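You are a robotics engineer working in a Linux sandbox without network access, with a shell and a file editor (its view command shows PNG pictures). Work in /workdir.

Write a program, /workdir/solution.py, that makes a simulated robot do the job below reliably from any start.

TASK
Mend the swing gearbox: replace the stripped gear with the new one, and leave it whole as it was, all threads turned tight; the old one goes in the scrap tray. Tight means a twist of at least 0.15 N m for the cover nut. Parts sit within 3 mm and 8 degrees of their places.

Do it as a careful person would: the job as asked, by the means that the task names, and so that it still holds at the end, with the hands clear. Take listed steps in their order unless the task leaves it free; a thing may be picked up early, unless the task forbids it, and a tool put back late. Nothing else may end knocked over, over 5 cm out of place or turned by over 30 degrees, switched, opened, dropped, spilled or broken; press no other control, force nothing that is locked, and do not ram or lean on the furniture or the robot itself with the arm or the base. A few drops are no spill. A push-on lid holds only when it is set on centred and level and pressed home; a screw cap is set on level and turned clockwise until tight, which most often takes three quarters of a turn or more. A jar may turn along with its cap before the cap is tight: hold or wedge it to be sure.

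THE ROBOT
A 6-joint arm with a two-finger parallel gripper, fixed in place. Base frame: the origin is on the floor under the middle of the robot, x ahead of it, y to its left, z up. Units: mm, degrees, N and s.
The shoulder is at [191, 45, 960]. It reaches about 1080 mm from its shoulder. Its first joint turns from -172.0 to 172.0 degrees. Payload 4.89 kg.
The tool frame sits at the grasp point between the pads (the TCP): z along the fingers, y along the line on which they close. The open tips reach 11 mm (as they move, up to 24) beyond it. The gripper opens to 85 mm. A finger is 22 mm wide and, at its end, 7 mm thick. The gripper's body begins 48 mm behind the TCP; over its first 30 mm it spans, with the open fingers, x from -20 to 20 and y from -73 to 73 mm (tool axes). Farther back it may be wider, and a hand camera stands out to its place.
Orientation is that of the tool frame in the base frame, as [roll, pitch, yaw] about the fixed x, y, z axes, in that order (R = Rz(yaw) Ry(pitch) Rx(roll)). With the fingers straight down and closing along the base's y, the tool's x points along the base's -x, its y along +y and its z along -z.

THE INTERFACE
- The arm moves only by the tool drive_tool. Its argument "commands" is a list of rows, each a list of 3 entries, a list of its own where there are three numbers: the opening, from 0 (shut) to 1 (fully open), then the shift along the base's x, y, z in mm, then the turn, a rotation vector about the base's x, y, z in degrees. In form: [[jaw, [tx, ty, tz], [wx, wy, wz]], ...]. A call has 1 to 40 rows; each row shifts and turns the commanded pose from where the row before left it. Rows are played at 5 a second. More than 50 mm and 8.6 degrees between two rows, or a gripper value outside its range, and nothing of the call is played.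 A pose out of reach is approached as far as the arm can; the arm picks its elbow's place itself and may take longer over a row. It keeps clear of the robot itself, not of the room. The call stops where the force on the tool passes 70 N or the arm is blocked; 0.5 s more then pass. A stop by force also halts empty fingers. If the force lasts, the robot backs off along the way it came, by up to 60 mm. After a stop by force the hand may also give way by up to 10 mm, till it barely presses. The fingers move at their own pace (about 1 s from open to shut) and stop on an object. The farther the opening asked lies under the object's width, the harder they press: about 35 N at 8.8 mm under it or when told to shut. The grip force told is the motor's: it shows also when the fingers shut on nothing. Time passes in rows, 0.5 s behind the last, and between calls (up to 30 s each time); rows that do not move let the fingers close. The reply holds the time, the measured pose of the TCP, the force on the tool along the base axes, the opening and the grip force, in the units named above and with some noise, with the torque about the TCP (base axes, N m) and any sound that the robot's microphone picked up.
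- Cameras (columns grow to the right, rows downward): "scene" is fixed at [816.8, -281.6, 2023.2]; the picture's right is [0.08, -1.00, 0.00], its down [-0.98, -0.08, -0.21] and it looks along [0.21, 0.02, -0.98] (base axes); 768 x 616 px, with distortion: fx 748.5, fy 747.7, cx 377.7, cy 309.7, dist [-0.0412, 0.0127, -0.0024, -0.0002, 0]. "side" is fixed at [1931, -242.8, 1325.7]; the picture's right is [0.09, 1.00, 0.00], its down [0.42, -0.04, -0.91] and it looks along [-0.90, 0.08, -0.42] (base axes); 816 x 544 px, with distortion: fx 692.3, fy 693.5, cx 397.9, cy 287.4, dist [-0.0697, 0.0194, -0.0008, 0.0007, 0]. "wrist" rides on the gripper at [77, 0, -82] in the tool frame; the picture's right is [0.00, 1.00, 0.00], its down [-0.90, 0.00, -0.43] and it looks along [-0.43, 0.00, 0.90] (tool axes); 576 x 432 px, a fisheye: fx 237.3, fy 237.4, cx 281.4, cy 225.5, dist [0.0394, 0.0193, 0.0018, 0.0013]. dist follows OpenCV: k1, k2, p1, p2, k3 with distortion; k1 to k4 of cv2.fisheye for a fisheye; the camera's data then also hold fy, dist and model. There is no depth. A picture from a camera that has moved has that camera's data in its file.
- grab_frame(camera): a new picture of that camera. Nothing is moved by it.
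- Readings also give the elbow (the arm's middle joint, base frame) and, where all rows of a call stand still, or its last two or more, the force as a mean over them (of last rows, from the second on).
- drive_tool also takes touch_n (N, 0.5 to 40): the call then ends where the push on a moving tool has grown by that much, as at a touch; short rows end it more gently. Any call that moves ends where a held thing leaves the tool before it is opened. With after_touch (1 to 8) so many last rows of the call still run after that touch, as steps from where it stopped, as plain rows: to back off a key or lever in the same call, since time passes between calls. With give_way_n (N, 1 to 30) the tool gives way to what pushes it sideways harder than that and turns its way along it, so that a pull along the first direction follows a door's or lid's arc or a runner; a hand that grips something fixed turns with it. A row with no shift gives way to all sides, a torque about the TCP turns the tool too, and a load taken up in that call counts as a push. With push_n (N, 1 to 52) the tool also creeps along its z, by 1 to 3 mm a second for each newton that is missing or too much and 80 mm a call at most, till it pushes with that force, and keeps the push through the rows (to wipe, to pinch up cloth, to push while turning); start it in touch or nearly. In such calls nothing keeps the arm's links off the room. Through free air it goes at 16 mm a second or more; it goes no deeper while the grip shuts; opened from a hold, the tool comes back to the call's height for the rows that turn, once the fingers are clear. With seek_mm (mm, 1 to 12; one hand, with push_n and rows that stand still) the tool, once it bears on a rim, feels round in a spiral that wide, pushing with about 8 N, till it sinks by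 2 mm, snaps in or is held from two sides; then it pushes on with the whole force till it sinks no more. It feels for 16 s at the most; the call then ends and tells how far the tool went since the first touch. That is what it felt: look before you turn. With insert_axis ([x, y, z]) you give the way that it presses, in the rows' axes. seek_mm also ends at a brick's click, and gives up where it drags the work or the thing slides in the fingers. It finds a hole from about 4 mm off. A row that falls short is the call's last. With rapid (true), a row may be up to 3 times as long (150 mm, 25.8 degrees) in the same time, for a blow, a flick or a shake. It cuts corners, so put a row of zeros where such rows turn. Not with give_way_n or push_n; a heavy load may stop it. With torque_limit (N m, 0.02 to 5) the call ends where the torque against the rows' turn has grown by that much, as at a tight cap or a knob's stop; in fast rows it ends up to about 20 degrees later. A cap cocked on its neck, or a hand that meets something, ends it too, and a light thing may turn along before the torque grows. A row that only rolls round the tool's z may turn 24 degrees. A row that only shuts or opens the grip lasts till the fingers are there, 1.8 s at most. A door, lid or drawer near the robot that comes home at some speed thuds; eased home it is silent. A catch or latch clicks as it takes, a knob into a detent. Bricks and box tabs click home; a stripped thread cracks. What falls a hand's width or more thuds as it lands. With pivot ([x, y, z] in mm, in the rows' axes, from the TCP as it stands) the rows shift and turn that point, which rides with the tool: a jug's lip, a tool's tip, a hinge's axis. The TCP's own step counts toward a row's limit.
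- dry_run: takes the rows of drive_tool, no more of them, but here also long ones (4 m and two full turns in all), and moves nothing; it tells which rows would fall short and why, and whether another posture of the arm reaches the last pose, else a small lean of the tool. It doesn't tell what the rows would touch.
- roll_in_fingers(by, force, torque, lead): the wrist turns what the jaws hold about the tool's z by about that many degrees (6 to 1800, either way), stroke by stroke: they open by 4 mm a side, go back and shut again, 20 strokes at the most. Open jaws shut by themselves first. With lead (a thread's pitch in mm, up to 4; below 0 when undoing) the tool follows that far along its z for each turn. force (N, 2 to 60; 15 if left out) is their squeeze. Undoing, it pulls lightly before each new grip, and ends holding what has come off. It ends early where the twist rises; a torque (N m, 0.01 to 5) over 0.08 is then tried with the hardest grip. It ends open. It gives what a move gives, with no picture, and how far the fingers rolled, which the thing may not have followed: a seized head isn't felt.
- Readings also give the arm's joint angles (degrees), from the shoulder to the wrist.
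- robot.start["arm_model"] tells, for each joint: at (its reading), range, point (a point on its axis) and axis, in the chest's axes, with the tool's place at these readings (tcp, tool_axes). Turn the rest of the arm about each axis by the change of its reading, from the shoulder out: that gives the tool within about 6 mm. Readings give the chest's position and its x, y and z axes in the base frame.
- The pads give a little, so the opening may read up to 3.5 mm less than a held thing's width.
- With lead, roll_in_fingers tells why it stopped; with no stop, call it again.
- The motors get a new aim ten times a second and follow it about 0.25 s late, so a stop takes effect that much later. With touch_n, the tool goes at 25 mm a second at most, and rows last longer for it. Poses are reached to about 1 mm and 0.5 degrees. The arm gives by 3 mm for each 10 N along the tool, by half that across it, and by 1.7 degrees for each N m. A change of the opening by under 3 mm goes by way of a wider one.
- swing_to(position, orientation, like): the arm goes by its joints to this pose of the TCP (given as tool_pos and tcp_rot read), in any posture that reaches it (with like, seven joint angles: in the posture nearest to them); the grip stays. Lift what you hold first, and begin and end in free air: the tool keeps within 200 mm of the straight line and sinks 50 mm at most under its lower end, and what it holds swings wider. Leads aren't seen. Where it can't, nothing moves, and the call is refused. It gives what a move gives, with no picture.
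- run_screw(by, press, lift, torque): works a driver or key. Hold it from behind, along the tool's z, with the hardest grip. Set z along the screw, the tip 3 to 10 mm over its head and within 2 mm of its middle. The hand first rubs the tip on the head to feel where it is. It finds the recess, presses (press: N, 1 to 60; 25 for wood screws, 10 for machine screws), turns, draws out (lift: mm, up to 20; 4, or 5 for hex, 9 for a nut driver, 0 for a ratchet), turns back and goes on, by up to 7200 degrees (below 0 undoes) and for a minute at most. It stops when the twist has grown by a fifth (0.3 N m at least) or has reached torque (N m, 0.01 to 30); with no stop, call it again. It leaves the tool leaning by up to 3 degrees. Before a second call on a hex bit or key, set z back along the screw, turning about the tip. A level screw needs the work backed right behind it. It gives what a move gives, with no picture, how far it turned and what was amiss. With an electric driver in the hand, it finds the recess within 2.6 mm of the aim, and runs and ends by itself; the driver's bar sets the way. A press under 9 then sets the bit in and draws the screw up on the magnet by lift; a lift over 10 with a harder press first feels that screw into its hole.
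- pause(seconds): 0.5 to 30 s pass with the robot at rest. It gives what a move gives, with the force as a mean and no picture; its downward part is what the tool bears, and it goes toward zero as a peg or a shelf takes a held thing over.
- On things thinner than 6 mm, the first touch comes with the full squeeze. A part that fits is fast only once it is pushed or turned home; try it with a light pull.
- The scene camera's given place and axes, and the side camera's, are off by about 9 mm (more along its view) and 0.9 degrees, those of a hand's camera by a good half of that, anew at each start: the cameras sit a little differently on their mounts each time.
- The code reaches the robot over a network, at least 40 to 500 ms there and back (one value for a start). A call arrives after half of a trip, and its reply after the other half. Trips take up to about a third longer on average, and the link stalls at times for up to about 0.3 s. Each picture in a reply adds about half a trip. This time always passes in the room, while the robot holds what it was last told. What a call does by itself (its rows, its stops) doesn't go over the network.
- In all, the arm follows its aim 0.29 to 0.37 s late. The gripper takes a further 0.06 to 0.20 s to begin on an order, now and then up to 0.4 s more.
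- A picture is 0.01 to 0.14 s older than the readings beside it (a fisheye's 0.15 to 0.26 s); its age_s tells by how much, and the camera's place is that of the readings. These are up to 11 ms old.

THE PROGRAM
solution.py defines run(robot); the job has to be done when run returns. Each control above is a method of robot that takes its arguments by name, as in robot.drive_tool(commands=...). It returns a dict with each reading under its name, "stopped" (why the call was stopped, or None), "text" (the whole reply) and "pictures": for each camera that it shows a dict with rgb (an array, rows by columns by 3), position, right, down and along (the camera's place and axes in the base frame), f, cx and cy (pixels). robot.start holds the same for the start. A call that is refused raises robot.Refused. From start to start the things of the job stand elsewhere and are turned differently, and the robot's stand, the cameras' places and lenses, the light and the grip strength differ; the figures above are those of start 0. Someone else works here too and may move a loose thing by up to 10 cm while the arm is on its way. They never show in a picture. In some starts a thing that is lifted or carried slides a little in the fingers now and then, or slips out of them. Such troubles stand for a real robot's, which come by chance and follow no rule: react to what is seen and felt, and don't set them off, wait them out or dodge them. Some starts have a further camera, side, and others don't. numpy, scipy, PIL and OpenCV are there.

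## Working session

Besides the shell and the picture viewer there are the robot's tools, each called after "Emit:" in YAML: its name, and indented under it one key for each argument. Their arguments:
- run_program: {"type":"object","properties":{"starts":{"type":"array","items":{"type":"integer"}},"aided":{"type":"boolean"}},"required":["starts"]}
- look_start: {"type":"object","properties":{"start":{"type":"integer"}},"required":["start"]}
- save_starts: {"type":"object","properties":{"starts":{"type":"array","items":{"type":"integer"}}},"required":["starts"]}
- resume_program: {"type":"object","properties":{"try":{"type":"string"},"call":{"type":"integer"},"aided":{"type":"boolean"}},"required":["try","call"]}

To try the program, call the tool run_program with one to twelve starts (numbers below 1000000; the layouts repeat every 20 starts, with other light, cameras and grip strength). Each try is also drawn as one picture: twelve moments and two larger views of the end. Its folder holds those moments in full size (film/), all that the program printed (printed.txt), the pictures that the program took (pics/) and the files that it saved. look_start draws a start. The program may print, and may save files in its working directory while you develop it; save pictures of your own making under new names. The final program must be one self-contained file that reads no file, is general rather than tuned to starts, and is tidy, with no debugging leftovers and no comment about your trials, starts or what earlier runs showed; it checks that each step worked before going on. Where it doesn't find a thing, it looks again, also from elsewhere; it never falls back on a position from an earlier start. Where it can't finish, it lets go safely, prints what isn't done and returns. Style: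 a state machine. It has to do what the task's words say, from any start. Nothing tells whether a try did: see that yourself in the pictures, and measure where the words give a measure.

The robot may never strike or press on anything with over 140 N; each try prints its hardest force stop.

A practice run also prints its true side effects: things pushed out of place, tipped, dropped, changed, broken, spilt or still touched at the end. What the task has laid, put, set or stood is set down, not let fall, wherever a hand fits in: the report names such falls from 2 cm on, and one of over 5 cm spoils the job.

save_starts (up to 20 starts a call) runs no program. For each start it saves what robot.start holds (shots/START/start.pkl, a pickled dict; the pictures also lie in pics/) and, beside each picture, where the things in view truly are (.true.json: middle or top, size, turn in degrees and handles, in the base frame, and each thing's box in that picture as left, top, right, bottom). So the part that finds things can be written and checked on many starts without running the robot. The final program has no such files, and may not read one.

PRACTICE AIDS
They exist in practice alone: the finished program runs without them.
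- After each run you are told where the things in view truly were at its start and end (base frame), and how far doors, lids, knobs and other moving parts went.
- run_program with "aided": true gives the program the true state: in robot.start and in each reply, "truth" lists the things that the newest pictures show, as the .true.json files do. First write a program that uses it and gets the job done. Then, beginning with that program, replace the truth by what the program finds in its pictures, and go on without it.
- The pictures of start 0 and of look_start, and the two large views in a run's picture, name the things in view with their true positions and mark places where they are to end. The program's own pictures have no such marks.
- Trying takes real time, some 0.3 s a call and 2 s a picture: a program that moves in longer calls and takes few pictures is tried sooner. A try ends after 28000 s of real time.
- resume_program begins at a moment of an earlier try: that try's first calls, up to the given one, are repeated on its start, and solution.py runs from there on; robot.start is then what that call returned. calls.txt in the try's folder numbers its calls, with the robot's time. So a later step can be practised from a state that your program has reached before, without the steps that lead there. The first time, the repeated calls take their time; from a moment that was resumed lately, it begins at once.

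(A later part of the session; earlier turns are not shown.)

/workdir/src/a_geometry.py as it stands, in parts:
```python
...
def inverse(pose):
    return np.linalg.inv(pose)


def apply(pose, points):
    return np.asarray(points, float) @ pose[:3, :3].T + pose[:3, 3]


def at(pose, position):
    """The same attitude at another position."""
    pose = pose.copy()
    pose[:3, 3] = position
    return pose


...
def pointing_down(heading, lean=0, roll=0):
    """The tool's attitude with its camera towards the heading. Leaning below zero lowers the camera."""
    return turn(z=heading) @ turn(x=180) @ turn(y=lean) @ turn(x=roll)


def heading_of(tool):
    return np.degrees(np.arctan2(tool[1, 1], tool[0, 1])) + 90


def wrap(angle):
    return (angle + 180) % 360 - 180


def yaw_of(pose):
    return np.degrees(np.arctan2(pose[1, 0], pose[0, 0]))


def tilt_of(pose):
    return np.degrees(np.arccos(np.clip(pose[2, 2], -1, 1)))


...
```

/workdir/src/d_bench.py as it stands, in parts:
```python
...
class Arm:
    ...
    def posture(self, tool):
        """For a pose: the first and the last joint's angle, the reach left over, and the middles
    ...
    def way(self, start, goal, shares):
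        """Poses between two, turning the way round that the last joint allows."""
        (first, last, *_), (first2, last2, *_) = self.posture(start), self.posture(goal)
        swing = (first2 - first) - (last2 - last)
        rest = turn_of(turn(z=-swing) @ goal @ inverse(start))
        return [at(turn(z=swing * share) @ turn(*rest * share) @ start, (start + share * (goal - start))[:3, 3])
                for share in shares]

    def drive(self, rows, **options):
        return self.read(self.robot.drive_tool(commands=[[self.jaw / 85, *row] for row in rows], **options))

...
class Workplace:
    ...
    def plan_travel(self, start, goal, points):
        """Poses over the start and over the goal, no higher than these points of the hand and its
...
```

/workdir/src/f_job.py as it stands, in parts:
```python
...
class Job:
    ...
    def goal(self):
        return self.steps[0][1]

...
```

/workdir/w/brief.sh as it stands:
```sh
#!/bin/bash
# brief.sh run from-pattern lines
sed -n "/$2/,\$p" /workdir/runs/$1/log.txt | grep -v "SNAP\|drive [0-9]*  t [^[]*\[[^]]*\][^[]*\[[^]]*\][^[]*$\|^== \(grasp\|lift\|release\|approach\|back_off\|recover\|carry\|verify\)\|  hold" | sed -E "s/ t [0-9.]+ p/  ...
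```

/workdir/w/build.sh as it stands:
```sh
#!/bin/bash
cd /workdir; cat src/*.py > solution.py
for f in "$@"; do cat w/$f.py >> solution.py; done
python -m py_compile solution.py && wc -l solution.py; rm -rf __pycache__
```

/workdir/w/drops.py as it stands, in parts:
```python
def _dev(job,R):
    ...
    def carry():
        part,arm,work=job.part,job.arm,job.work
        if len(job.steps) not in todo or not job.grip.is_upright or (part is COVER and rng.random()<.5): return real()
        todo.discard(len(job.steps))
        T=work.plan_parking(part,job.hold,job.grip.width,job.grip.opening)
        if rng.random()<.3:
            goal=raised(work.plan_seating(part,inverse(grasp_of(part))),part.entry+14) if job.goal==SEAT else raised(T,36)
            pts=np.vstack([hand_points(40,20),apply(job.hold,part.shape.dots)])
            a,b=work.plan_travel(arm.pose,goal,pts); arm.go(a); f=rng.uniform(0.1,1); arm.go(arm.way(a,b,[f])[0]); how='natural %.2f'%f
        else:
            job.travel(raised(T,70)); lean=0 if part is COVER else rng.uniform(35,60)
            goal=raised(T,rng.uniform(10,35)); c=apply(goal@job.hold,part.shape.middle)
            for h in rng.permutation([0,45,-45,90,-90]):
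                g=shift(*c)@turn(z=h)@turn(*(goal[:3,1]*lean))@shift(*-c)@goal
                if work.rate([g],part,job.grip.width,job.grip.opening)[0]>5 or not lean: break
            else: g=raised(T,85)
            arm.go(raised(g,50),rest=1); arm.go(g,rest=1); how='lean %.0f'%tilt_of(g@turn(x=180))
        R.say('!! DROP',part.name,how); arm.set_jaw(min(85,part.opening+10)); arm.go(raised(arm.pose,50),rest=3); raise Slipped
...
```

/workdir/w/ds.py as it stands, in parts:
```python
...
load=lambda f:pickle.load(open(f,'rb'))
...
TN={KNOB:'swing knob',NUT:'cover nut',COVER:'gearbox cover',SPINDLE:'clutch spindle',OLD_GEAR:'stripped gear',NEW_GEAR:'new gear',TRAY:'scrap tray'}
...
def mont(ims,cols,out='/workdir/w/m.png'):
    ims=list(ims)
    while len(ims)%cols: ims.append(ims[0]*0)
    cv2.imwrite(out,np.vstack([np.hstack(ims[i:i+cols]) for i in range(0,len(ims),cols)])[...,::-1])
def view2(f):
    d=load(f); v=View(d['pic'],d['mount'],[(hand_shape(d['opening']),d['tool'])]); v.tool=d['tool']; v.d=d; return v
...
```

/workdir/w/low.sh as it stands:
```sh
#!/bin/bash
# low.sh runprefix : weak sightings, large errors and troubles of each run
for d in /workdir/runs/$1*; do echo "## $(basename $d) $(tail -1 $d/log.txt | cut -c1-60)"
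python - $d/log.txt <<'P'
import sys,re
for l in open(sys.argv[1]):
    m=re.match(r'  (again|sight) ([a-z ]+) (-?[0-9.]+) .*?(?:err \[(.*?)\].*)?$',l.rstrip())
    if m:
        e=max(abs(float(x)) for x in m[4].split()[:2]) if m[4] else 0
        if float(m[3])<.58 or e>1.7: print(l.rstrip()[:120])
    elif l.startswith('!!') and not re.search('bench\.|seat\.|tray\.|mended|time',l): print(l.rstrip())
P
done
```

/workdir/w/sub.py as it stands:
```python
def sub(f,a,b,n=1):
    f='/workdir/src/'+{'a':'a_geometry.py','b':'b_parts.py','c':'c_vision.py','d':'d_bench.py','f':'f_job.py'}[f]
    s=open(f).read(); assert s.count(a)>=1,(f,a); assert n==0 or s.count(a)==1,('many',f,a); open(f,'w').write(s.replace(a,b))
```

```bash
cd /workdir; w/low.sh 038; W=190 w/brief.sh 038_start40 "The cover is at its seat" 26
```

```text
## 038_start21 !! time 813.9 cpu 81 pics 64 calls 245
## 038_start40 !! time 898.8 cpu 193 pics 89 calls 335
!! The cover nut slipped.
  again cover nut 0.51 [ 29.7 116.8   8.6] tilt 82.3 err [-0.4 -0.2 -1.4] truetilt 81
  again new gear 0.15 [-117.6  -99.9    0. ] tilt 0.0 err [-11.8 -12.3  -0.5] truetilt 0
!! The new gear is not seen where it was.
!! The cover nut slipped.
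!! The hand did not get through.
  sight cover nut 0.56 [-80.7 142.2   6.7] tilt 74.0 err [-0.9 -0.6 -0.4] truetilt 74
!! The hand did not get through.
!! The hand did not get through.
!! The hand did not get through.
!! The hand did not get through.
!! The hand did not get through.
!! The hand did not get through.
!! The hand did not get through.
!! The hand did not get through.
!! The hand did not get through.
!! Stopping: too many tries.
## 038_start42 !! time 804.4 cpu 84 pics 64 calls 246
  again scrap tray 0.88 [161.5  13.9   0. ] tilt 0.0 err [ 1.1 -1.8 -1.3] truetilt 0
## 038_start44 !! time 873.4 cpu 85 pics 70 calls 263
  again knob -0.27 [ -34.8 -111.1    0. ] tilt 0.0 err [-61.3  31.8  -0.6] truetilt 0
!! The knob is not seen where it was.
## 038_start45 !! time 934.6 cpu 127 pics 76 calls 271
!! The cover slipped.
  again clutch spindle 0.56 [-0. -0. 44.] tilt 0.0 err [-0.6  0.1 -0.2] truetilt 0
  again cover nut -0.38 [-113.8  147.9    0. ] tilt 0.0 err [-69.1   5.2  -0.5] truetilt 0
!! The cover nut is not seen where it was.
## 038_start49 !! time 809.1 cpu 83 pics 67 calls 256
!! The knob did not go in.
## 038_start50 !! time 819.4 cpu 111 pics 64 calls 238
  again clutch spindle 0.54 [-0.  0. 44.] tilt 0.0 err [ 0.3  0.1 -0.7] truetilt 0
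## 038_start51 !! time 780.3 cpu 80 pics 63 calls 239
  again clutch spindle 0.55 [ 0.  0. 44.] tilt 0.0 err [-0.6  0.2 -0.2] truetilt 0
## 038_start52 !! time 857.1 cpu 84 pics 64 calls 239
## 038_start53 !! time 889.6 cpu 86 pics 72 calls 269
## 038_start54 !! time 772.8 cpu 84 pics 64 calls 251
## 038_start56 !! time 806.0 cpu 82 pics 64 calls 253
  again scrap tray 0.89 [163.3   8.3   0. ] tilt 0.0 err [ 2.  -0.  -1.4] truetilt 0
!! The cover is at its seat.
 again cover nut 1.05 [-107.7 144. 0. ] tilt 0.0 err [-0.9 -0.3 -0.8] truetilt 0
 255 drive 7 tn6 p [-108.5 143.9 38.6] h -180/0 F [-0.5, 0.3, -0.1] op 42.0 
 257 drive 5 tn30 p [-108.2 144. 49.4] h -180/0 F [-1.0, 0.6, -0.2] op 22.6 
!! The cover nut slipped.
 261 drive 1 p [-108.3 144.4 121.4] h -180/0 F [0.7, -0.3, 0.8] op 0.1 ['stopped in row 1: the held thing left the tool; the commanded pose is now the measured one']
 sight cover nut 0.58 [-80.7 142.3 6.7] tilt 74.0 err [-1. -0.5 -0.4] truetilt 74
 sight cover nut 0.58 [-80.7 142.1 6.7] tilt 74.0 err [-0.9 -0.7 -0.4] truetilt 74
 rescue (array([-67.9, 164.3, 27.9]), 'lean 27', 'in part', array([-13.3, 0. , 30.4]), 23.2, (np.float64(47.00000000000346), 0))
 again cover nut 0.75 [-80.4 142.3 6.7] tilt 74.0 err [-0.5 -0.6 -0.4] truetilt 74
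 276 drive 7 tn6 p [-61.8 173.9 51.2] h 59/26 F [-1.0, -1.0, 1.6] op 39.9 ['TOUCH
!! The hand did not get through.
 sight cover nut 0.66 [-80.5 142.2 6.7] tilt 74.0 err [-0.8 -0.6 -0.4] truetilt 74
 sight cover nut 0.56 [-80.7 142.2 6.7] tilt 74.0 err [-0.9 -0.6 -0.4] truetilt 74
 rescue (array([-72.1, 157.2, 26.9]), 'lean 0', 'in part', array([-14.6, 0. , 22.2]), 23.2, (np.float64(65.0), 0))
 again cover nut 0.99 [-80.2 142.3 6.7] tilt 74.0 err [-0.4 -0.5 -0.4] truetilt 74
 293 drive 7 tn6 p [-71.8 156.5 26.5] h 60/0 F [0.6, -0.3, -0.4] op 39.9 
 295 drive 5 tn30 p [-71.5 157. 36.9] h 60/0 F [-0.5, -0.1, -0.9] op 22.7 
== set_down cover nut try 6 cpu 192
 302 drive 22 tn3 p [-116.5 -91.7 24.8] h 15/65 F [0.2, 0.3, 0.6] op 22.7 ['TOUCH
 307 drive 32 p [-139. -95.9 64.3] h 31/58 F [0.4, 0.9, -0.3] op 39.8 ['out of reach, approached as far as the arm can: row 5 (row 5: joint 3 at its end (1 is at the s']
!! The hand did not get through.
 308 drive 5 p [-143.6 -96.9 67.5] h 31/58 F [0.2, -0.3, -0.8] op 39.8 ['out of reach, approached as far as the arm can: row 2 (row 2: joint 3 at its end (1 is at the s']
 310 drive 32 p [-139.5 -95.5 63.9] h 31/59 F [0.0, -0.5, 0.0] op 39.8 ['out of reach, approached as far as the arm can: row 5 (row 5: joint 3 at its end (1 is at the s']
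!! The hand did not get through.
 311 drive 5 p [-144.3 -96.5 66.6] h 31/59 F [-0.4, -0.7, 0.0] op 39.8 ['out of reach, approached as far as the arm can: row 2 (row 2: joint 3 at its end (1 is at the s']<stdin>:7: SyntaxWarning: invalid escape sequence '\.'
<stdin>:7: SyntaxWarning: invalid escape sequence '\.'
<stdin>:7: SyntaxWarning: invalid escape sequence '\.'
<stdin>:7: SyntaxWarning: invalid escape sequence '\.'
<stdin>:7: SyntaxWarning: invalid escape sequence '\.'
<stdin>:7: SyntaxWarning: invalid escape sequence '\.'
<stdin>:7: SyntaxWarning: invalid escape sequence '\.'
<stdin>:7: SyntaxWarning: invalid escape sequence '\.'
<stdin>:7: SyntaxWarning: invalid escape sequence '\.'
<stdin>:7: SyntaxWarning: invalid escape sequence '\.'
<stdin>:7: SyntaxWarning: invalid escape sequence '\.'
<stdin>:7: SyntaxWarning: invalid escape sequence '\.'
```

```bash
cd /workdir; sed -n '/== insert knob/,$p' runs/038_start49/log.txt | grep -v SNAP | sed -E 's/ j7 \S+//; s/ t [0-9.]+//; s/ h \S+//' | cut -c1-200 | head -26
```

```text
== insert knob try 2 cpu 83
    242 drive 2  p [  2.6  -0.4 126.7] F [0.2, 0.1, -0.5] op 19.4 
    243 drive 12 {'touch_n': 3} p [  2.   -1.3 121.7] F [0.6, 0.5, 0.0] op 19.4 ['stopped in row 6: the force on the tool changed by as much as was asked; the commanded pose now']
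    244 drive 3 {'push_n': 12} p [  1.9   0.1 114.3] F [-0.5, -0.1, 0.2] op 19.4 
  hold [ 1.2 -0.  -0.9] [ 0.7  0.2 86.8] tilt 0.3 err [-0.2  0.  -0.9] truetilt 0
!! The knob did not go in.
    246 drive 7  p [  2.2   0.  135.6] F [-0.8, -0.3, -0.1] op 19.4 
== carry knob try 2 cpu 83
    247 drive 4  p [  0.7   0.2 136.7] F [-0.8, -0.3, -0.5] op 19.4 
  hold [ 1.2 -0.  -0.9] [ -0.6  -0.  109.2] tilt 0.5 err [-0.  -0.1 -0.5] truetilt 1
== insert knob try 3 cpu 83
    249 drive 2  p [  1.9  -0.8 126. ] F [-1.0, 0.4, -0.3] op 19.4 
    250 drive 12 {'touch_n': 3} p [  0.7   0.  111.8] F [0.4, 0.6, 0.8] op 19.4 ['heard: snap', 'stopped in row 12: the force on the tool changed by as much as was asked; the commanded pose no']
    251 drive 3 {'push_n': 12} p [  0.9  -0.3 111.7] F [-3.7, 0.7, 12.1] op 19.4 
  hold [ 1.2 -0.  -0.9] [-0.4 -0.1 84.2] tilt 0.4 err [-0.5  0.4 -0.5] truetilt 0
== release knob try 3 cpu 83
    253 drive 1  p [  0.8  -0.2 111.7] F [0.4, -0.5, 0.3] op 40.1 
    254 drive 7  p [  1.7  -0.6 137.3] F [0.1, 0.6, -0.3] op 40.1 
== verify knob try 3 cpu 83
  again knob 0.99 [ 0.  0. 84.] tilt 0.0 err [ 0.5 -0.2 -0.7] truetilt 0
!! The knob is at its seat.
== finish [] try 0 cpu 83
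    256 drive 4  p [  1.9   0.6 207.5] F [0.7, -0.2, 0.3] op 40.1 
!! The gearbox is mended.
!! time 809.1 cpu 83 pics 67 calls 256
```

```bash
cd /workdir/w; sed -i "s/re.search('bench/re.search(r'bench/" low.sh; sed -i 's/work.plan_travel/work.plan_leg/' drops.py; python - <<'E'
from sub import sub
sub('d','''    def plan_travel(self, start, goal, points):
''','''    def plan_travel(self, start, goal, points):
        """Poses on the way to the goal. Where the direct way would swing the wrist out of reach,
        the hand does its turning upright, over the gearbox."""
        ends = self.plan_leg(start, goal, points)
        if all(-3 < self.arm.posture(pose)[2] < 620 - 3 * (180 - tilt_of(pose))
               for pose in self.arm.way(*ends, np.linspace(0.1, 0.9, 9))):
            return ends
        hubs = [at(pointing_down(heading_of(pose)), apply(self.gearbox, (20, 0, 160))) for pose in (start, goal)]
        return self.plan_leg(start, hubs[0], points) + self.plan_leg(hubs[1], goal, points)

    def plan_leg(self, start, goal, points):
''')
sub('d','''        self.drive([self.STILL] * 3, push_n=force, **options)''','''        self.drive([self.STILL] * (3 if options else 8), push_n=force, **options)''')
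E
./build.sh harness drops
```

```text
1606 solution.py
```

Emit:
run_program:
  starts: [60,61,63,67,68,73,77,78]
  aided: true

```text
start 60: the program ran to its end; ended at 2231 s after 558 calls; force stops 0; side effects: basket was pushed out of place; picture: runs/039_start60/film.png
truly, at the start (base frame, mm): new gear middle [804.0, -396.0, 774.0], turned -167.0 degrees; gearbox cover middle [828.0, -212.0, 828.0], turned 45.0 degrees; cover nut middle [858.0, -182.0, 837.0], turned 45.0 degrees; swing knob middle [809.0, -231.0, 855.0], turned 45.0 degrees; scrap top [932.0, -127.0, 764.0], turned 118.0 degrees; insulating tape middle [601.0, -134.0, 769.0], turned -135.0 degrees; cream fan top cover middle [403.0, 75.0, 817.0], turned -65.0 degrees
truly, at the end (base frame, mm): new gear middle [804.0, -396.0, 774.0], turned -167.0 degrees; clutch spindle middle [808.0, -231.0, 829.0], turned 47.0 degrees; gearbox cover middle [880.0, -317.0, 812.0], turned 60.0 degrees; cover nut middle [945.0, -206.0, 770.0], turned -17.0 degrees; swing knob middle [638.0, -198.0, 771.0], turned -71.0 degrees; stripped gear middle [828.0, -211.0, 818.0], turned 45.0 degrees; scrap top [932.0, -127.0, 764.0], turned 118.0 degrees; scrap tray middle [932.0, -127.0, 771.0], turned 118.0 degrees; wire brush middle [810.0, -60.0, 780.0], turned -138.0 degrees; insulating tape middle [601.0, -134.0, 769.0], turned -135.0 degrees; paint brush middle [792.0, 14.0, 768.0], turned -127.0 degrees
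truly, parts that move: tare key slides from 0 (shut) to 2 (open) mm: -0 at the start, -0 to -0 on the way, -0 at the end; turn counter turns from 0 (shut) to 360 (open) degrees: 0 at the start, 0 to 0 on the way, 0 at the end
The knob slipped.
The hand did not get through.
The cover slipped.
Stopping: too many tries.
time 2230.8 cpu 829 pics 166 calls 558

start 61: the program ran to its end; ended at 1297 s after 376 calls; force stops 0; side effects: none; picture: runs/039_start61/film.png
truly, at the start (base frame, mm): new gear middle [831.0, -193.0, 774.0], turned 103.0 degrees; gearbox cover middle [757.0, -141.0, 828.0], turned 45.0 degrees; cover nut middle [787.0, -111.0, 837.0], turned 45.0 degrees; swing knob middle [738.0, -160.0, 855.0], turned 45.0 degrees; scrap top [882.0, -51.0, 764.0], turned 48.0 degrees; insulating tape middle [530.0, -64.0, 769.0], turned -135.0 degrees
truly, at the end (base frame, mm): new gear middle [758.0, -140.0, 818.0], turned 104.0 degrees; gearbox cover middle [757.0, -140.0, 828.0], turned 45.0 degrees; cover nut middle [787.0, -111.0, 837.0], turned -74.0 degrees; swing knob middle [738.0, -160.0, 855.0], turned 45.0 degrees; stripped gear middle [882.0, -51.0, 778.0], turned 45.0 degrees; scrap top [882.0, -51.0, 764.0], turned 48.0 degrees; wire brush middle [739.0, 11.0, 780.0], turned -138.0 degrees; scrap tray middle [882.0, -51.0, 771.0], turned 48.0 degrees; insulating tape middle [530.0, -64.0, 769.0], turned -135.0 degrees; paint brush middle [721.0, 85.0, 768.0], turned -127.0 degrees; woven basket middle [549.0, 122.0, 809.0], turned -135.0 degrees
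truly, parts that move: tare key slides from 0 (shut) to 2 (open) mm: -0 at the start, -0 to -0 on the way, -0 at the end
The knob slipped.
The cover nut slipped.
The clutch spindle slipped.
The cover slipped.
The knob slipped.
The gearbox is mended.
time 1297.0 cpu 256 pics 97 calls 376

start 63: the program ran to its end; ended at 2895 s after 801 calls; force stops 0; side effects: none; picture: runs/039_start63/film.png
truly, at the start (base frame, mm): new gear middle [346.0, -638.0, 774.0], turned 161.0 degrees; clutch spindle middle [358.0, -535.0, 829.0], turned 0.0 degrees; gearbox cover middle [385.0, -535.0, 828.0], turned 0.0 degrees; cover nut middle [428.0, -535.0, 837.0], turned 0.0 degrees; swing knob middle [358.0, -535.0, 855.0], turned 0.0 degrees; scrap top [537.0, -560.0, 764.0], turned 3.0 degrees; paint brush middle [520.0, -350.0, 768.0], turned -172.0 degrees; wire brush middle [480.0, -415.0, 780.0], turned 177.0 degrees; woven basket middle [425.0, -202.0, 809.0], turned 180.0 degrees; fan canopy middle [717.0, -265.0, 785.0], turned 180.0 degrees; bunch of burnt copper wire middle [759.0, -134.0, 879.0], turned 180.0 degrees; steel mesh middle [600.0, -180.0, 762.0], turned 180.0 degrees; scrap tray middle [537.0, -560.0, 771.0], turned 3.0 degrees; turn counter middle [758.0, -159.0, 827.0], turned to 0.0 degrees (shut 0.0, open 360.0); bunch of burnt copper wire middle [759.0, -97.0, 879.0], turned 90.0 degrees; bunch of burnt copper wire middle [797.0, -134.0, 879.0], turned -90.0 degrees
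truly, at the end (base frame, mm): new gear middle [386.0, -535.0, 818.0], turned 35.0 degrees; clutch spindle middle [358.0, -535.0, 829.0], turned -120.0 degrees; gearbox cover middle [385.0, -535.0, 828.0], turned 0.0 degrees; cover nut middle [428.0, -535.0, 837.0], turned -159.0 degrees; swing knob middle [358.0, -535.0, 855.0], turned 86.0 degrees; stripped gear middle [537.0, -560.0, 778.0], turned 0.0 degrees; scrap top [537.0, -560.0, 764.0], turned 3.0 degrees; wire brush middle [480.0, -414.0, 780.0], turned 175.0 degrees; scrap tray middle [537.0, -560.0, 771.0], turned 3.0 degrees; insulating tape middle [280.0, -320.0, 769.0], turned 180.0 degrees; paint brush middle [520.0, -350.0, 768.0], turned -172.0 degrees; woven basket middle [430.0, -196.0, 809.0], turned -179.0 degrees
truly, parts that move: turn counter turns from 0 (shut) to 360 (open) degrees: 0 at the start, 0 to 0 on the way, 0 at the end; tare key slides from 0 (shut) to 2 (open) mm: -0 at the start, -0 to -0 on the way, -0 at the end
The knob slipped.
The knob cannot stand there.
The cover nut is not seen where it was.
The cover nut is not seen where it was.
The cover nut slipped.
The clutch spindle slipped.
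The new gear slipped.
The new gear is not seen where it was.
The cover slipped.
The cover nut slipped.
The cover nut is not seen where it was.
The hand did not get through.
The hand did not get through.
The cover nut is not seen where it was.
The cover nut is not seen where it was.
The cover nut is not seen where it was.
The knob slipped.
The gearbox is mended.
time 2894.8 cpu 1209 pics 244 calls 801

start 67: the program ran to its end; ended at 1840 s after 586 calls; force stops 0; side effects: none; picture: runs/039_start67/film.png
truly, at the start (base frame, mm): new gear middle [843.0, -148.0, 774.0], turned -19.0 degrees; clutch spindle middle [703.0, -125.0, 829.0], turned 45.0 degrees; gearbox cover middle [722.0, -106.0, 828.0], turned 45.0 degrees; cover nut middle [752.0, -76.0, 837.0], turned 45.0 degrees; swing knob middle [703.0, -125.0, 855.0], turned 45.0 degrees; scrap top [846.0, -16.0, 764.0], turned 48.0 degrees; insulating tape middle [495.0, -28.0, 769.0], turned -135.0 degrees; wire brush middle [704.0, 46.0, 780.0], turned -138.0 degrees
truly, at the end (base frame, mm): new gear middle [722.0, -105.0, 818.0], turned -46.0 degrees; clutch spindle middle [703.0, -124.0, 829.0], turned 45.0 degrees; gearbox cover middle [722.0, -106.0, 828.0], turned 45.0 degrees; cover nut middle [752.0, -76.0, 837.0], turned 31.0 degrees; swing knob middle [703.0, -124.0, 855.0], turned -168.0 degrees; stripped gear middle [847.0, -14.0, 778.0], turned -45.0 degrees; scrap top [847.0, -16.0, 764.0], turned 48.0 degrees; wire brush middle [704.0, 47.0, 780.0], turned -138.0 degrees; scrap tray middle [847.0, -16.0, 771.0], turned 48.0 degrees; insulating tape middle [495.0, -28.0, 769.0], turned -135.0 degrees; paint brush middle [686.0, 120.0, 768.0],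 turned -127.0 degrees; woven basket middle [514.0, 158.0, 809.0], turned -135.0 degrees
truly, parts that move: tare key slides from 0 (shut) to 2 (open) mm: -0 at the start, -0 to -0 on the way, -0 at the end
The knob slipped.
The fingers missed the knob.
The stripped gear slipped.
The new gear is not seen where it was.
The new gear slipped.
The new gear cannot stand there.
The clutch spindle slipped.
The knob slipped.
The hand did not get through.
The gearbox is mended.
time 1840.1 cpu 471 pics 160 calls 586

start 68: the program ran to its end; ended at 1370 s after 418 calls; force stops 0; side effects: none; picture: runs/039_start68/film.png
truly, at the start (base frame, mm): new gear middle [740.0, 243.0, 774.0], turned -168.0 degrees; gearbox cover middle [635.0, 385.0, 828.0], turned 90.0 degrees; cover nut middle [635.0, 428.0, 837.0], turned 90.0 degrees; swing knob middle [635.0, 358.0, 855.0], turned 90.0 degrees; scrap top [660.0, 537.0, 764.0], turned 93.0 degrees; woven basket middle [302.0, 425.0, 809.0], turned -90.0 degrees; wire brush middle [515.0, 480.0, 780.0], turned -93.0 degrees; insulating tape middle [420.0, 280.0, 769.0], turned -90.0 degrees; paint brush middle [450.0, 520.0, 768.0], turned -82.0 degrees; steel mesh middle [280.0, 600.0, 762.0], turned -90.0 degrees; cream fan top cover middle [132.0, 288.0, 817.0], turned -20.0 degrees; scrap tray middle [660.0, 537.0, 771.0], turned 93.0 degrees; cream fan stator middle [132.0, 288.0, 837.0], turned -20.0 degrees; cream fan bottom cover middle [132.0, 288.0, 778.0], turned -20.0 degrees
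truly, at the end (base frame, mm): new gear middle [635.0, 387.0, 818.0], turned 159.0 degrees; gearbox cover middle [635.0, 385.0, 828.0], turned 90.0 degrees; cover nut middle [635.0, 428.0, 837.0], turned -81.0 degrees; swing knob middle [635.0, 358.0, 855.0], turned 90.0 degrees; stripped gear middle [661.0, 539.0, 778.0], turned 89.0 degrees; scrap top [660.0, 537.0, 764.0], turned 93.0 degrees; wire brush middle [515.0, 480.0, 780.0], turned -93.0 degrees; scrap tray middle [660.0, 537.0, 771.0], turned 93.0 degrees; insulating tape middle [420.0, 280.0, 769.0], turned -90.0 degrees; paint brush middle [450.0, 520.0, 768.0], turned -82.0 degrees; woven basket middle [299.0, 426.0, 809.0], turned -90.0 degrees
truly, parts that move: tare key slides from 0 (shut) to 2 (open) mm: -0 at the start, -0 to -0 on the way, -0 at the end; turn counter turns from 0 (shut) to 360 (open) degrees: 0 at the start, 0 to 0 on the way, 0 at the end
The cover nut slipped.
The cover nut slipped.
The cover nut slipped.
The cover nut cannot stand there.
The new gear slipped.
The clutch spindle slipped.
The cover nut is not seen where it was.
The gearbox is mended.
time 1370.0 cpu 347 pics 117 calls 418

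start 73: the program ran to its end; ended at 1982 s after 644 calls; force stops 0; side effects: none; picture: runs/039_start73/film.png
truly, at the start (base frame, mm): new gear middle [958.0, -203.0, 774.0], turned 47.0 degrees; gearbox cover middle [898.0, -141.0, 828.0], turned 45.0 degrees; cover nut middle [928.0, -111.0, 837.0], turned 45.0 degrees; swing knob middle [879.0, -160.0, 855.0], turned 45.0 degrees; scrap top [1023.0, -52.0, 764.0], turned 48.0 degrees; cream fan top cover middle [474.0, 146.0, 817.0], turned -65.0 degrees; insulating tape middle [672.0, -64.0, 769.0], turned -135.0 degrees; woven basket middle [691.0, 122.0, 809.0], turned -135.0 degrees; cream fan stator middle [474.0, 146.0, 837.0], turned -65.0 degrees; cream fan bottom cover middle [474.0, 146.0, 778.0], turned -65.0 degrees; wire brush middle [880.0, 11.0, 780.0], turned -138.0 degrees; paint brush middle [863.0, 85.0, 768.0], turned -127.0 degrees; steel bush middle [577.0, 328.0, 770.0], turned -135.0 degrees
truly, at the end (base frame, mm): new gear middle [899.0, -141.0, 818.0], turned 47.0 degrees; gearbox cover middle [898.0, -141.0, 828.0], turned 45.0 degrees; cover nut middle [928.0, -111.0, 837.0], turned 7.0 degrees; swing knob middle [880.0, -160.0, 855.0], turned -92.0 degrees; stripped gear middle [1023.0, -50.0, 778.0], turned 98.0 degrees; scrap top [1023.0, -52.0, 764.0], turned 48.0 degrees; wire brush middle [881.0, 11.0, 780.0], turned -137.0 degrees; scrap tray middle [1023.0, -52.0, 771.0], turned 48.0 degrees; insulating tape middle [672.0, -64.0, 769.0], turned -135.0 degrees; paint brush middle [863.0, 85.0, 768.0], turned -127.0 degrees; woven basket middle [671.0, 140.0, 809.0], turned -132.0 degrees
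truly, parts that move: tare key slides from 0 (shut) to 2 (open) mm: -0 at the start, -0 to -0 on the way, -0 at the end; turn counter turns from 0 (shut) to 360 (open) degrees: 0 at the start, 0 to 0 on the way, 0 at the end
The knob slipped.
The knob is not seen where it was.
The hand did not get through.
The knob is not seen where it was.
The fingers missed the knob.
The stripped gear slipped.
The stripped gear slipped.
The new gear cannot stand there.
The cover nut slipped.
The knob did not go in.
The knob cannot stand there.
The gearbox is mended.
time 1982.2 cpu 575 pics 200 calls 644

start 77: the program ran to its end; ended at 1285 s after 392 calls; force stops 0; side effects: none; picture: runs/039_start77/film.png
truly, at the start (base frame, mm): new gear middle [784.0, -213.0, 774.0], turned -108.0 degrees; gearbox cover middle [722.0, -106.0, 828.0], turned 45.0 degrees; cover nut middle [752.0, -76.0, 837.0], turned 45.0 degrees; swing knob middle [703.0, -125.0, 855.0], turned 45.0 degrees; scrap top [837.0, -112.0, 764.0], turned -116.0 degrees; insulating tape middle [495.0, -28.0, 769.0], turned -135.0 degrees; wire brush middle [704.0, 46.0, 780.0], turned -138.0 degrees; woven basket middle [514.0, 158.0, 809.0], turned -135.0 degrees; paint brush middle [686.0, 120.0, 768.0], turned -127.0 degrees
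truly, at the end (base frame, mm): new gear middle [722.0, -105.0, 818.0], turned -113.0 degrees; gearbox cover middle [722.0, -106.0, 828.0], turned 45.0 degrees; cover nut middle [752.0, -76.0, 837.0], turned -11.0 degrees; swing knob middle [703.0, -125.0, 855.0], turned -49.0 degrees; stripped gear middle [839.0, -110.0, 778.0], turned 45.0 degrees; scrap top [837.0, -112.0, 764.0], turned -116.0 degrees; wire brush middle [707.0, 48.0, 780.0], turned -136.0 degrees; scrap tray middle [837.0, -112.0, 771.0], turned -116.0 degrees; insulating tape middle [495.0, -28.0, 769.0], turned -135.0 degrees; paint brush middle [686.0, 120.0, 768.0], turned -127.0 degrees; woven basket middle [485.0, 184.0, 809.0], turned -137.0 degrees; gearbox leaflet middle [1044.0, 123.0, 892.0], turned 53.0 degrees
truly, parts that move: tare key slides from 0 (shut) to 2 (open) mm: -0 at the start, -0 to -0 on the way, -0 at the end; turn counter turns from 0 (shut) to 360 (open) degrees: 0 at the start, 0 to 0 on the way, 0 at the end
The knob slipped.
The knob cannot stand there.
The hand did not get through.
The knob is not seen where it was.
The hand did not get through.
The knob cannot stand there.
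The cover nut slipped.
The gearbox is mended.
time 1285.2 cpu 315 pics 108 calls 392

start 78: the program ran to its end; ended at 3540 s after 1152 calls; force stops 0; side effects: gb knob on the floor; basket was pushed out of place; picture: runs/039_start78/film.png
truly, at the start (base frame, mm): new gear middle [877.0, -223.0, 774.0], turned -131.0 degrees; gearbox cover middle [828.0, -141.0, 828.0], turned 45.0 degrees; cover nut middle [858.0, -111.0, 837.0], turned 45.0 degrees; swing knob middle [809.0, -160.0, 855.0], turned 45.0 degrees; scrap top [952.0, -51.0, 764.0], turned 48.0 degrees; insulating tape middle [601.0, -64.0, 769.0], turned -135.0 degrees; woven basket middle [620.0, 122.0, 809.0], turned -135.0 degrees; cream fan top cover middle [403.0, 146.0, 817.0], turned -65.0 degrees; wire brush middle [810.0, 11.0, 780.0], turned -138.0 degrees; cream fan stator middle [403.0, 146.0, 837.0], turned -65.0 degrees; cream fan bottom cover middle [403.0, 146.0, 778.0], turned -65.0 degrees; paint brush middle [792.0, 85.0, 768.0], turned -127.0 degrees
truly, at the end (base frame, mm): new gear middle [828.0, -140.0, 818.0], turned -35.0 degrees; clutch spindle middle [809.0, -160.0, 829.0], turned 90.0 degrees; gearbox cover middle [827.0, -141.0, 828.0], turned 45.0 degrees; cover nut middle [858.0, -111.0, 837.0], turned -10.0 degrees; swing knob middle [822.0, -170.0, 9.0], turned -170.0 degrees; stripped gear middle [954.0, -51.0, 778.0], turned 45.0 degrees; scrap top [952.0, -51.0, 764.0], turned 48.0 degrees; paint brush middle [800.0, 89.0, 768.0], turned -125.0 degrees; wire brush middle [810.0, 11.0, 780.0], turned -138.0 degrees; fan canopy middle [871.0, 284.0, 785.0], turned -135.0 degrees; steel mesh middle [734.0, 264.0, 762.0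], turned -137.0 degrees; tare key middle [1017.0, 245.0, 781.0], slid to -0.0 (shut 0.0, open 2.0); scrap tray middle [952.0, -51.0, 771.0], turned 48.0 degrees; turn counter middle [825.0, 389.0, 827.0], turned to -0.0 degrees (shut 0.0, open 360.0); wire scale middle [977.0, 332.0, 777.0], turned -155.0 degrees; bunch of burnt copper wire middle [808.0, 407.0, 879.0], turned -135.0 degrees
truly, parts that move: tare key slides from 0 (shut) to 2 (open) mm: -0 at the start, -0 to -0 on the way, -0 at the end; top drawer slides from 0 (shut) to 340 (open) mm: 12 at the start, 12 to 12 on the way, 12 at the end; turn counter turns from 0 (shut) to 360 (open) degrees: -0 at the start, -0 to -0 on the way, -0 at the end
The knob slipped.
The clutch spindle slipped.
The clutch spindle cannot stand there.
The clutch spindle cannot stand there.
The new gear slipped.
The knob slipped.
The knob is not seen where it was.
The hand did not get through.
The knob is not seen where it was.
The hand did not get through.
The knob is not seen where it was.
The hand did not get through.
The knob is not seen where it was.
The hand did not get through.
The hand did not get through.
The knob is not seen where it was.
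The hand did not get through.
The knob is not seen where it was.
The fingers missed the knob.
The knob is not seen where it was.
The fingers missed the knob.
The knob is not seen where it was.
The hand did not get through.
The knob is not seen where it was.
The hand did not get through.
The knob is not seen where it was.
The hand did not get through.
The knob is not seen where it was.
The hand did not get through.
Stopping: too many tries.
time 3540.1 cpu 943 pics 439 calls 1152
```

```bash
cd /workdir; cat > w/moved.py <<'E'
from ds import *
for d in sorted(glob.glob('/workdir/runs/'+sys.argv[1]+'*')):
    last={}; prev=None
    for f in sorted(glob.glob(d+'/snap*')):
        s=load(f)
        for n,t in s['truth'].items():
            if n in TN.values() or 'centre' not in t: continue
            c=np.array(t['centre'])
            if n in last and np.linalg.norm(c-last[n][0])>2.5: print(d[14:],n,'moved %.0f'%np.linalg.norm(c-last[n][0]),'between',last[n][1],os.path.basename(f)[5:-4],'G',apply(inverse(s['G']),last[n][0]).round(),t['size'])
            if n in s['seen'] or n not in last or np.linalg.norm(c-last[n][0])>2.5: last[n]=c,os.path.basename(f)[5:8]
E
cd w; python moved.py 039 | cut -c1-150 | head -40
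```

```text
039_start60 woven basket moved 88 between 021 022_approach G [ 67. 333.  50.] [186.0, 186.0, 98.0]
039_start60 woven basket moved 46 between 022 023_approach G [ 95. 417.  50.] [186.0, 186.0, 98.0]
039_start60 steel mesh moved 4 between 022 023_approach G [242. 355.   3.] [145.0, 170.0, 4.0]
039_start63 woven basket moved 6 between 094 095_lift G [ 68. 334.  50.] [186.0, 186.0, 98.0]
039_start73 woven basket moved 7 between 127 128_approach G [ 67. 332.  50.] [186.0, 186.0, 98.0]
039_start73 woven basket moved 21 between 187 188_carry G [ 72. 337.  50.] [186.0, 186.0, 98.0]
039_start77 woven basket moved 18 between 030 031_approach G [ 67. 333.  50.] [186.0, 186.0, 98.0]
039_start77 woven basket moved 3 between 031 032_approach G [ 81. 344.  50.] [186.0, 186.0, 98.0]
039_start77 woven basket moved 33 between 033 034_approach G [ 84. 345.  50.] [186.0, 186.0, 98.0]
039_start77 woven basket moved 6 between 038 039_approach G [ 60. 368.  50.] [186.0, 186.0, 98.0]
039_start77 gearbox leaflet moved 20 between 011 053_approach G [416. -47. 133.] [420.0, 193.0, 265.0]
039_start78 woven basket moved 26 between 050 051_carry G [ 65. 332.  50.] [186.0, 186.0, 98.0]
039_start78 woven basket moved 6 between 051 052_set_down G [ 72. 357.  50.] [186.0, 186.0, 98.0]
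039_start78 woven basket moved 50 between 099 100_approach G [ 72. 364.  50.] [186.0, 186.0, 98.0]
039_start78 woven basket moved 30 between 100 101_approach G [ 93. 410.  51.] [186.0, 186.0, 98.0]
039_start78 steel mesh moved 6 between 100 101_approach G [240. 355.   3.] [145.0, 170.0, 4.0]
039_start78 woven basket moved 45 between 231 232_approach G [105. 437.  50.] [186.0, 186.0, 98.0]
039_start78 steel bush moved 19 between 228 232_approach G [129. 559.  11.] [33.0, 31.0, 20.0]
039_start78 winding wire spool moved 8 between 211 232_approach G [249. 499.  28.] [112.0, 107.0, 55.0]
039_start78 woven basket moved 29 between 232 233_approach G [113. 482.  50.] [186.0, 186.0, 98.0]
039_start78 cream fan top cover moved 4 between 232 233_approach G [-73. 503.  58.] [196.0, 196.0, 43.0]
039_start78 cream fan stator moved 4 between 232 233_approach G [-73. 503.  78.] [135.0, 135.0, 145.0]
039_start78 cream fan bottom cover moved 4 between 232 233_approach G [-73. 503.  19.] [200.0, 200.0, 36.0]
039_start78 steel bush moved 30 between 232 233_approach G [132. 577.  11.] [33.0, 31.0, 20.0]
039_start78 paint brush moved 5 between 294 295_approach G [162. 185.   9.] [220.0, 51.0, 17.0]
039_start78 paint brush moved 4 between 323 324_approach G [163. 180.   9.] [220.0, 51.0, 17.0]
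```

```bash
cd /workdir; f(){ sed -n "/SNAP $2\$/,/SNAP $3\$/p" runs/$1/log.txt | sed -E 's/ j7 \S+//; s/ t [0-9.]+//; s/ +/ /g; s/np.float64//g' | cut -c1-150; echo; }; f 039_start60 20 23; f 039_start77 30 31; f 039_start73 187 188; f 039_start78 50 51;  awk '/ p \[/{s=$0; sub(/.* p \[ */,"",s); split(s,a," "); if(a[1]>130) print}' runs/039_start77/log.txt | sed -E 's/ j7 \S+//; s/ t [0-9.]+//; s/ +/ /g' | cut -c1-100 | head
```

```text
 56 SNAP 20
 57 drive 10 p [ 35.7 99.6 145.5] h 135/0 F [-0.6, -0.3, -0.5] op 39.9 
 58 SNAP 21
 sight knob 0.38 [ 29.4 327.6 20.5] tilt 126.0 err [-36.5 381.2 4.2] truetilt 81
 59 drive 9 p [ 23.4 318.8 76.8] h 119/1 F [4.8, -2.2, 10.3] op 39.9 
 60 drive 4 p [ 23.4 319. 76.1] h 120/1 F [5.2, -6.8, 23.2] op 39.9 
 61 SNAP 22
 62 drive 11 p [ 23.4 324.4 63. ] h -179/1 F [0.0, -0.9, 0.0] op 39.9 
 63 drive 4 p [ 22. 321.6 66.8] h 180/0 F [-0.6, -0.8, 0.2] op 39.9 
 64 SNAP 23

 97 SNAP 30
 sight knob 0.56 [ 3.1 190.9 7.6] tilt 82.0 err [-0.7 -0.2 -0.4] truetilt 81
 rescue (array([ 27.3, 207.3, 27.1]), 'lean 34', 'in part', array([-15.2, 0.1, 31.7]), 18.8, ((47.99999999999348), 0))
 98 drive 2 p [ 13. 197.6 77.9] h 180/0 F [0.0, 0.5, 0.9] op 35.3 
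 99 drive 26 p [ 41.8 217.3 77.8] h 34/34 F [0.4, 0.6, 0.5] op 35.3 
 100 drive 4 p [ 44.4 216.1 66.9] h 35/29 F [-2.3, -5.0, 35.4] op 36.8 
 101 SNAP 31

 598 SNAP 187
 hold [12.3 -0. 13.1] [-73.7 143.7 23.4] tilt 81.9 err [-1.4 0.1 -1.3] truetilt 82
== carry knob try 6 cpu 533
 599 drive 2 p [-54.9 143. 61.7] h -0/15 F [-0.2, 0.6, 0.7] op 19.6 
 600 drive 40 p [-40.2 147.8 60.8] h -180/49 F [-0.4, 0.5, -0.4] op 19.6 
 601 drive 13 p [-36.5 148.9 62.3] h -135/64 F [1.5, -0.8, 6.5] op 19.6 
 602 drive 4 p [-36.7 148.6 58.9] h -135/65 F [0.8, 1.1, -1.8] op 19.6 
 603 SNAP 188

 181 SNAP 50
 hold [36.9 -0. 5.1] [-117.9 145.2 24.9] tilt 6.3 err [-0.3 0.3 -2.7] truetilt 6
!! The clutch spindle cannot stand there.
 182 drive 2 p [-105.5 152. 59.3] h -150/65 F [-0.3, -0.7, -0.4] op 27.1 ['the wrist leant on something, up to 12 N']
== carry clutch spindle try 5 cpu 143
 183 drive 6 p [-42.8 148.2 59.6] h -135/65 F [0.0, -0.2, 0.7] op 27.1 
 184 SNAP 51

 1 drive 2 p [ 543. -139.4 1109.1] h -180/0 F [0.3, 0.0, 0.7] op 85.2 
 2 drive 9 p [ 729.5 -115.4 1109.5] h -132/0 F [0.4, -0.4, 0.7] op 85.2 
 3 drive 8 p [ 730.1 -114.9 1000. ] h -132/0 F [0.7, 0.2, -1.3] op 85.2 
 204 drive 22 p [160.2 23.7 76. ] h -180/0 F [-0.1, 1.1, 0.2] op 23.6 
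 206 drive 21 {'touch_n': 3} p [159.7 24. 50. ] h 180/0 F [0.9, 0.6, 0.2] op 0.0 ['stopped in row 15
 207 drive 1 p [159.7 24. 50. ] h 180/0 F [-0.1, 0.6, -0.4] op 0.0 
 216 drive 10 p [160.4 24.4 71.6] h -180/0 F [-0.1, 0.6, -0.5] op 42.1 
 218 drive 2 p [160.7 23.8 66.2] h 180/0 F [0.8, 0.3, 0.1] op 42.1 
 219 drive 7 {'touch_n': 6} p [160.4 24. 39.5] h -180/0 F [0.0, -0.3, 0.1] op 42.1 
 220 drive 1 p [160.4 24. 39.6] h -180/0 F [0.6, 0.9, -0.5] op 23.1 
```

```bash
cd /workdir/w; python - <<E
from ds import *
s=load(sorted(glob.glob('/workdir/runs/039_start78/snap*'))[40])
G=s['G']
for n,t in s['truth'].items():
    if 'centre' in t and n not in TN.values(): print(n,apply(inverse(G),t['centre']).round(),t['size'],round(wrap(t['yaw']-yaw_of(G))))
fs=sorted(glob.glob('/workdir/runs/039_start60/snap*'))
mont([view2(f).rgb for f in (fs[1],fs[4],fs[-2],fs[-1])],2)
E
```

```text
insulating tape [-80. 214.  10.] [62.0, 62.0, 19.0] -180
woven basket [ 65. 332.  50.] [186.0, 186.0, 98.0] -180
cream fan top cover [-72. 502.  58.] [196.0, 196.0, 43.0] -110
wire brush [121. 120.  21.] [266.0, 30.0, 40.0] 177
cream fan stator [-72. 502.  78.] [135.0, 135.0, 145.0] -110
cream fan bottom cover [-72. 502.  19.] [200.0, 200.0, 36.0] -110
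paint brush [161. 185.   9.] [220.0, 51.0, 17.0] -172
steel mesh [240. 355.   3.] [145.0, 170.0, 4.0] -180Traceback (most recent call last):
  File "<stdin>", line 5, in <module>
KeyError: 'size'
```

View /workdir/w/m.png

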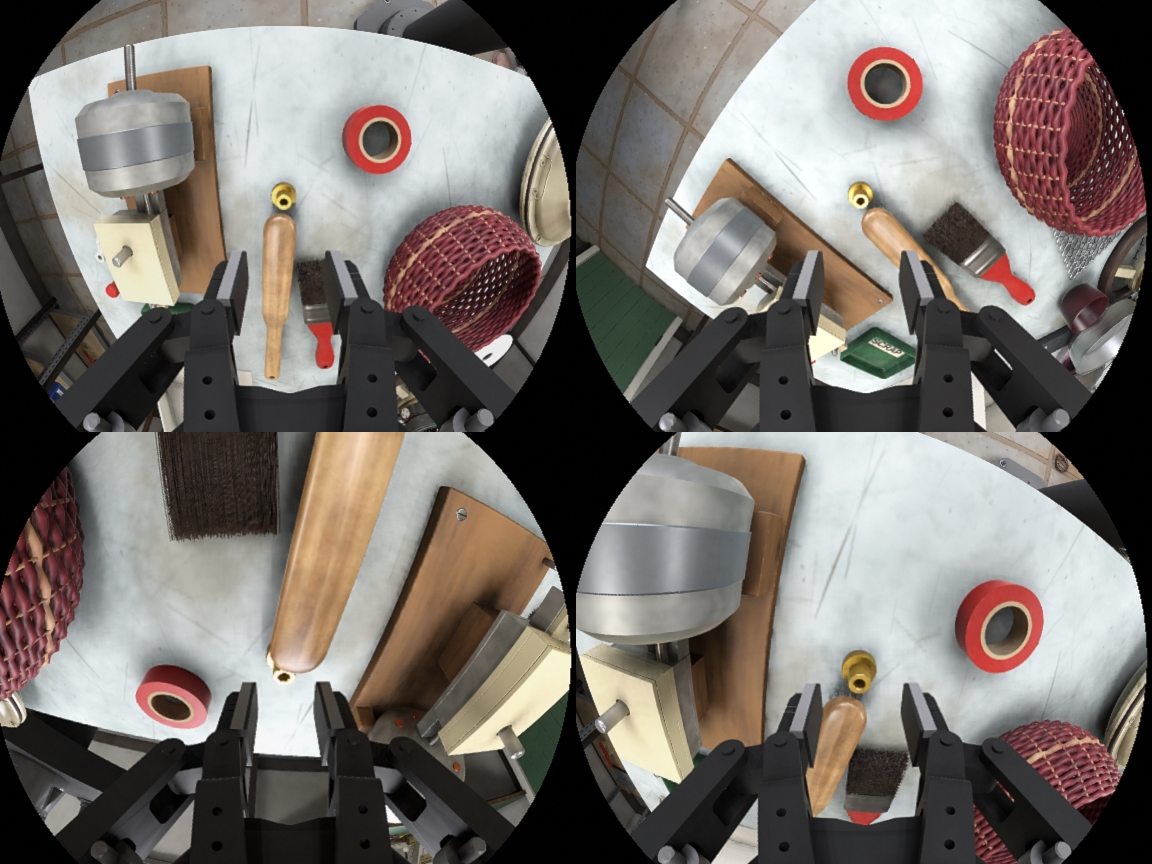

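```bash
cd /workdir; g(){ sed -n "/$2/,\$p" runs/$1/log.txt | grep -E "sight|again|rescue|!!|== set_down|== drag|TOUCH|force on" | sed -E 's/ j7 \S+//; s/ t [0-9.]+//; s/np.float64//g; s/array//g; s/ +/ /g; s/stopped in row.*/TOUCH/; s/([0-9]\.[0-9])[0-9]{3,}/\1/g;s/ F \[[^]]*\]//' | cut -c1-135 | head -$3; echo; }; g 039_start60 "DROP cover" 24; grep -E "h -?[0-9]+/[3-6][0-9]" runs/039_start77/log.txt | sed -E 's/ j7 \S+//; s/ t [0-9.]+//; s/ +/ /g' | cut -c1-140 | sed -n 3,22p
```

```text
!! DROP cover natural 0.11
!! The cover slipped.
 sight cover 0.75 [ -29.6 -119.1 16.5] tilt 180.0 err [-0.3 0.5 -0.6] truetilt 180
 sight cover 0.75 [ -29.5 -120.1 16.5] tilt 180.0 err [-0.3 -0.1 -0.6] truetilt 180
 rescue (([ -12.8, -115.6, 24.8]), 'lean 15', 'in part', ([17.2, -0. , -8.3]), 58.0, ((65.0), (90.0)))
 again cover 0.90 [ -29.5 -119.1 16.5] tilt 180.0 err [-0.3 0.6 -0.6] truetilt 180
== set_down cover try 3 cpu 268
 249 drive 22 {'touch_n': 3} p [ -22.2 -115.2 63.6] h 15/65 op 58.0 ['TOUCH
 sight cover 0.93 [ 54.8 -93.6 16.5] tilt 180.0 err [ 0.4 0.4 -0.6] truetilt 180
 sight cover 0.94 [ 54.9 -93.9 16.5] tilt 180.0 err [ 0.4 0.2 -0.6] truetilt 180
 rescue (([ 29.8, -100.6, 23.4]), 'lean 34', 'in part', ([26. , 0. , -6.9]), 58.0, ((55.9), (90.0)))
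 again cover 0.90 [ 55.4 -93.5 16.5] tilt 180.0 err [ 1. 0.5 -0.6] truetilt 180
== set_down cover try 5 cpu 323
 277 drive 21 {'touch_n': 3} p [ -21.6 -116.2 51.1] h 15/56 op 58.1 ['TOUCH
 sight cover 0.87 [ 28. -101.1 16.5] tilt 180.0 err [ 0.7 1.4 -2.6] truetilt 178
 sight cover 0.88 [ 28.3 -101.9 16.5] tilt 180.0 err [ 1. 0.6 -2.6] truetilt 178
 rescue (([ 41.9, -98.5, 23.4]), 'lean 34', 'in part', ([14. , 0. , -6.9]), 58.0, ((56.0), (90.0)))
 again cover 0.82 [ 28.8 -102.4 16.5] tilt 180.0 err [ 1.5 0. -2.6] truetilt 178
== set_down cover try 7 cpu 377
 305 drive 21 {'touch_n': 3} p [ -21.6 -115.2 65.5] h 15/56 op 58.0 ['TOUCH
 sight cover 0.94 [ 65.7 -91.1 16.5] tilt 180.0 err [-0. 0. -0.6] truetilt 180
 sight cover 0.93 [ 65.9 -91.7 16.5] tilt 180.0 err [ 0.1 -0.3 -0.6] truetilt 180
 rescue (([ 40.7, -98.3, 23.4]), 'lean 34', 'in part', ([26. , 0. , -6.9]), 58.0, ((55.9), (90.0)))
 again cover 0.91 [ 66.6 -90.5 16.5] tilt 180.0 err [ 0.9 0.5 -0.6] truetilt 180

 32 drive 1 p [-47.1 141.4 38. ] h -150/38 F [0.4, -0.3, 0.3] op 50.3 
 33 drive 6 p [-47.1 141.4 88.3] h -150/38 F [0.0, -0.8, 0.0] op 50.3 
 34 drive 1 p [-47.1 141.4 88.3] h -150/38 F [-0.2, 0.0, 0.0] op 0.1 
 56 drive 40 p [-86.7 152.1 82.7] h 155/55 F [-0.5, 0.3, -0.1] op 14.7 
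 57 drive 8 p [-95.2 152.2 83.2] h 180/65 F [-0.1, -0.7, -0.7] op 14.7 
 58 drive 4 p [-95.8 151.8 57.7] h -180/65 F [-0.2, 0.5, 0.2] op 14.7 
 60 drive 21 {'touch_n': 3} p [-95.6 151.6 48. ] h -180/65 F [0.1, 0.0, 0.9] op 14.7 ['stopped in row 6: the force on the tool changed by as
 62 drive 2 p [-95.4 152.6 60.6] h -180/65 F [0.9, -0.4, 0.0] op 14.7 
 63 drive 2 p [-95.4 152.9 90. ] h -180/65 F [0.5, 0.0, 0.1] op 14.7 
 64 drive 34 p [ -5.7 187.7 90.4] h 30/65 F [-0.7, -0.4, 0.2] op 14.7 
 65 drive 4 p [ -5.7 187.7 60.1] h 30/65 F [-0.7, -0.4, -0.4] op 14.7 
 67 drive 25 {'touch_n': 3} p [ -5.7 187.6 21.6] h 30/65 F [-0.6, -0.4, 0.8] op 14.7 ['stopped in row 20: the force on the tool changed by a
 69 drive 1 p [ -5.8 187.4 21.6] h 30/65 F [-0.3, -0.8, -0.5] op 31.3 
 70 drive 7 p [-30.4 173. 35.4] h 30/65 F [0.0, 0.8, -0.3] op 31.3 
 71 drive 2 p [-30.3 173.1 65.4] h 30/65 F [0.7, 0.0, -0.2] op 40.4 
 99 drive 26 p [ 41.8 217.3 77.8] h 34/34 F [0.4, 0.6, 0.5] op 35.3 
 102 drive 2 p [ 43.9 215.9 69.6] h 34/31 F [2.0, -3.2, 16.3] op 35.3 
 107 drive 4 p [ 42.8 216.5 77.3] h 33/34 F [-0.4, -1.0, 0.8] op 35.3 
 108 drive 4 p [ 44.7 216. 67.9] h 34/30 F [-3.0, -6.7, 36.7] op 36.9 
 110 drive 2 p [ 45. 215.4 68.5] h 33/30 F [-0.3, -6.1, 22.8] op 40.3 
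```

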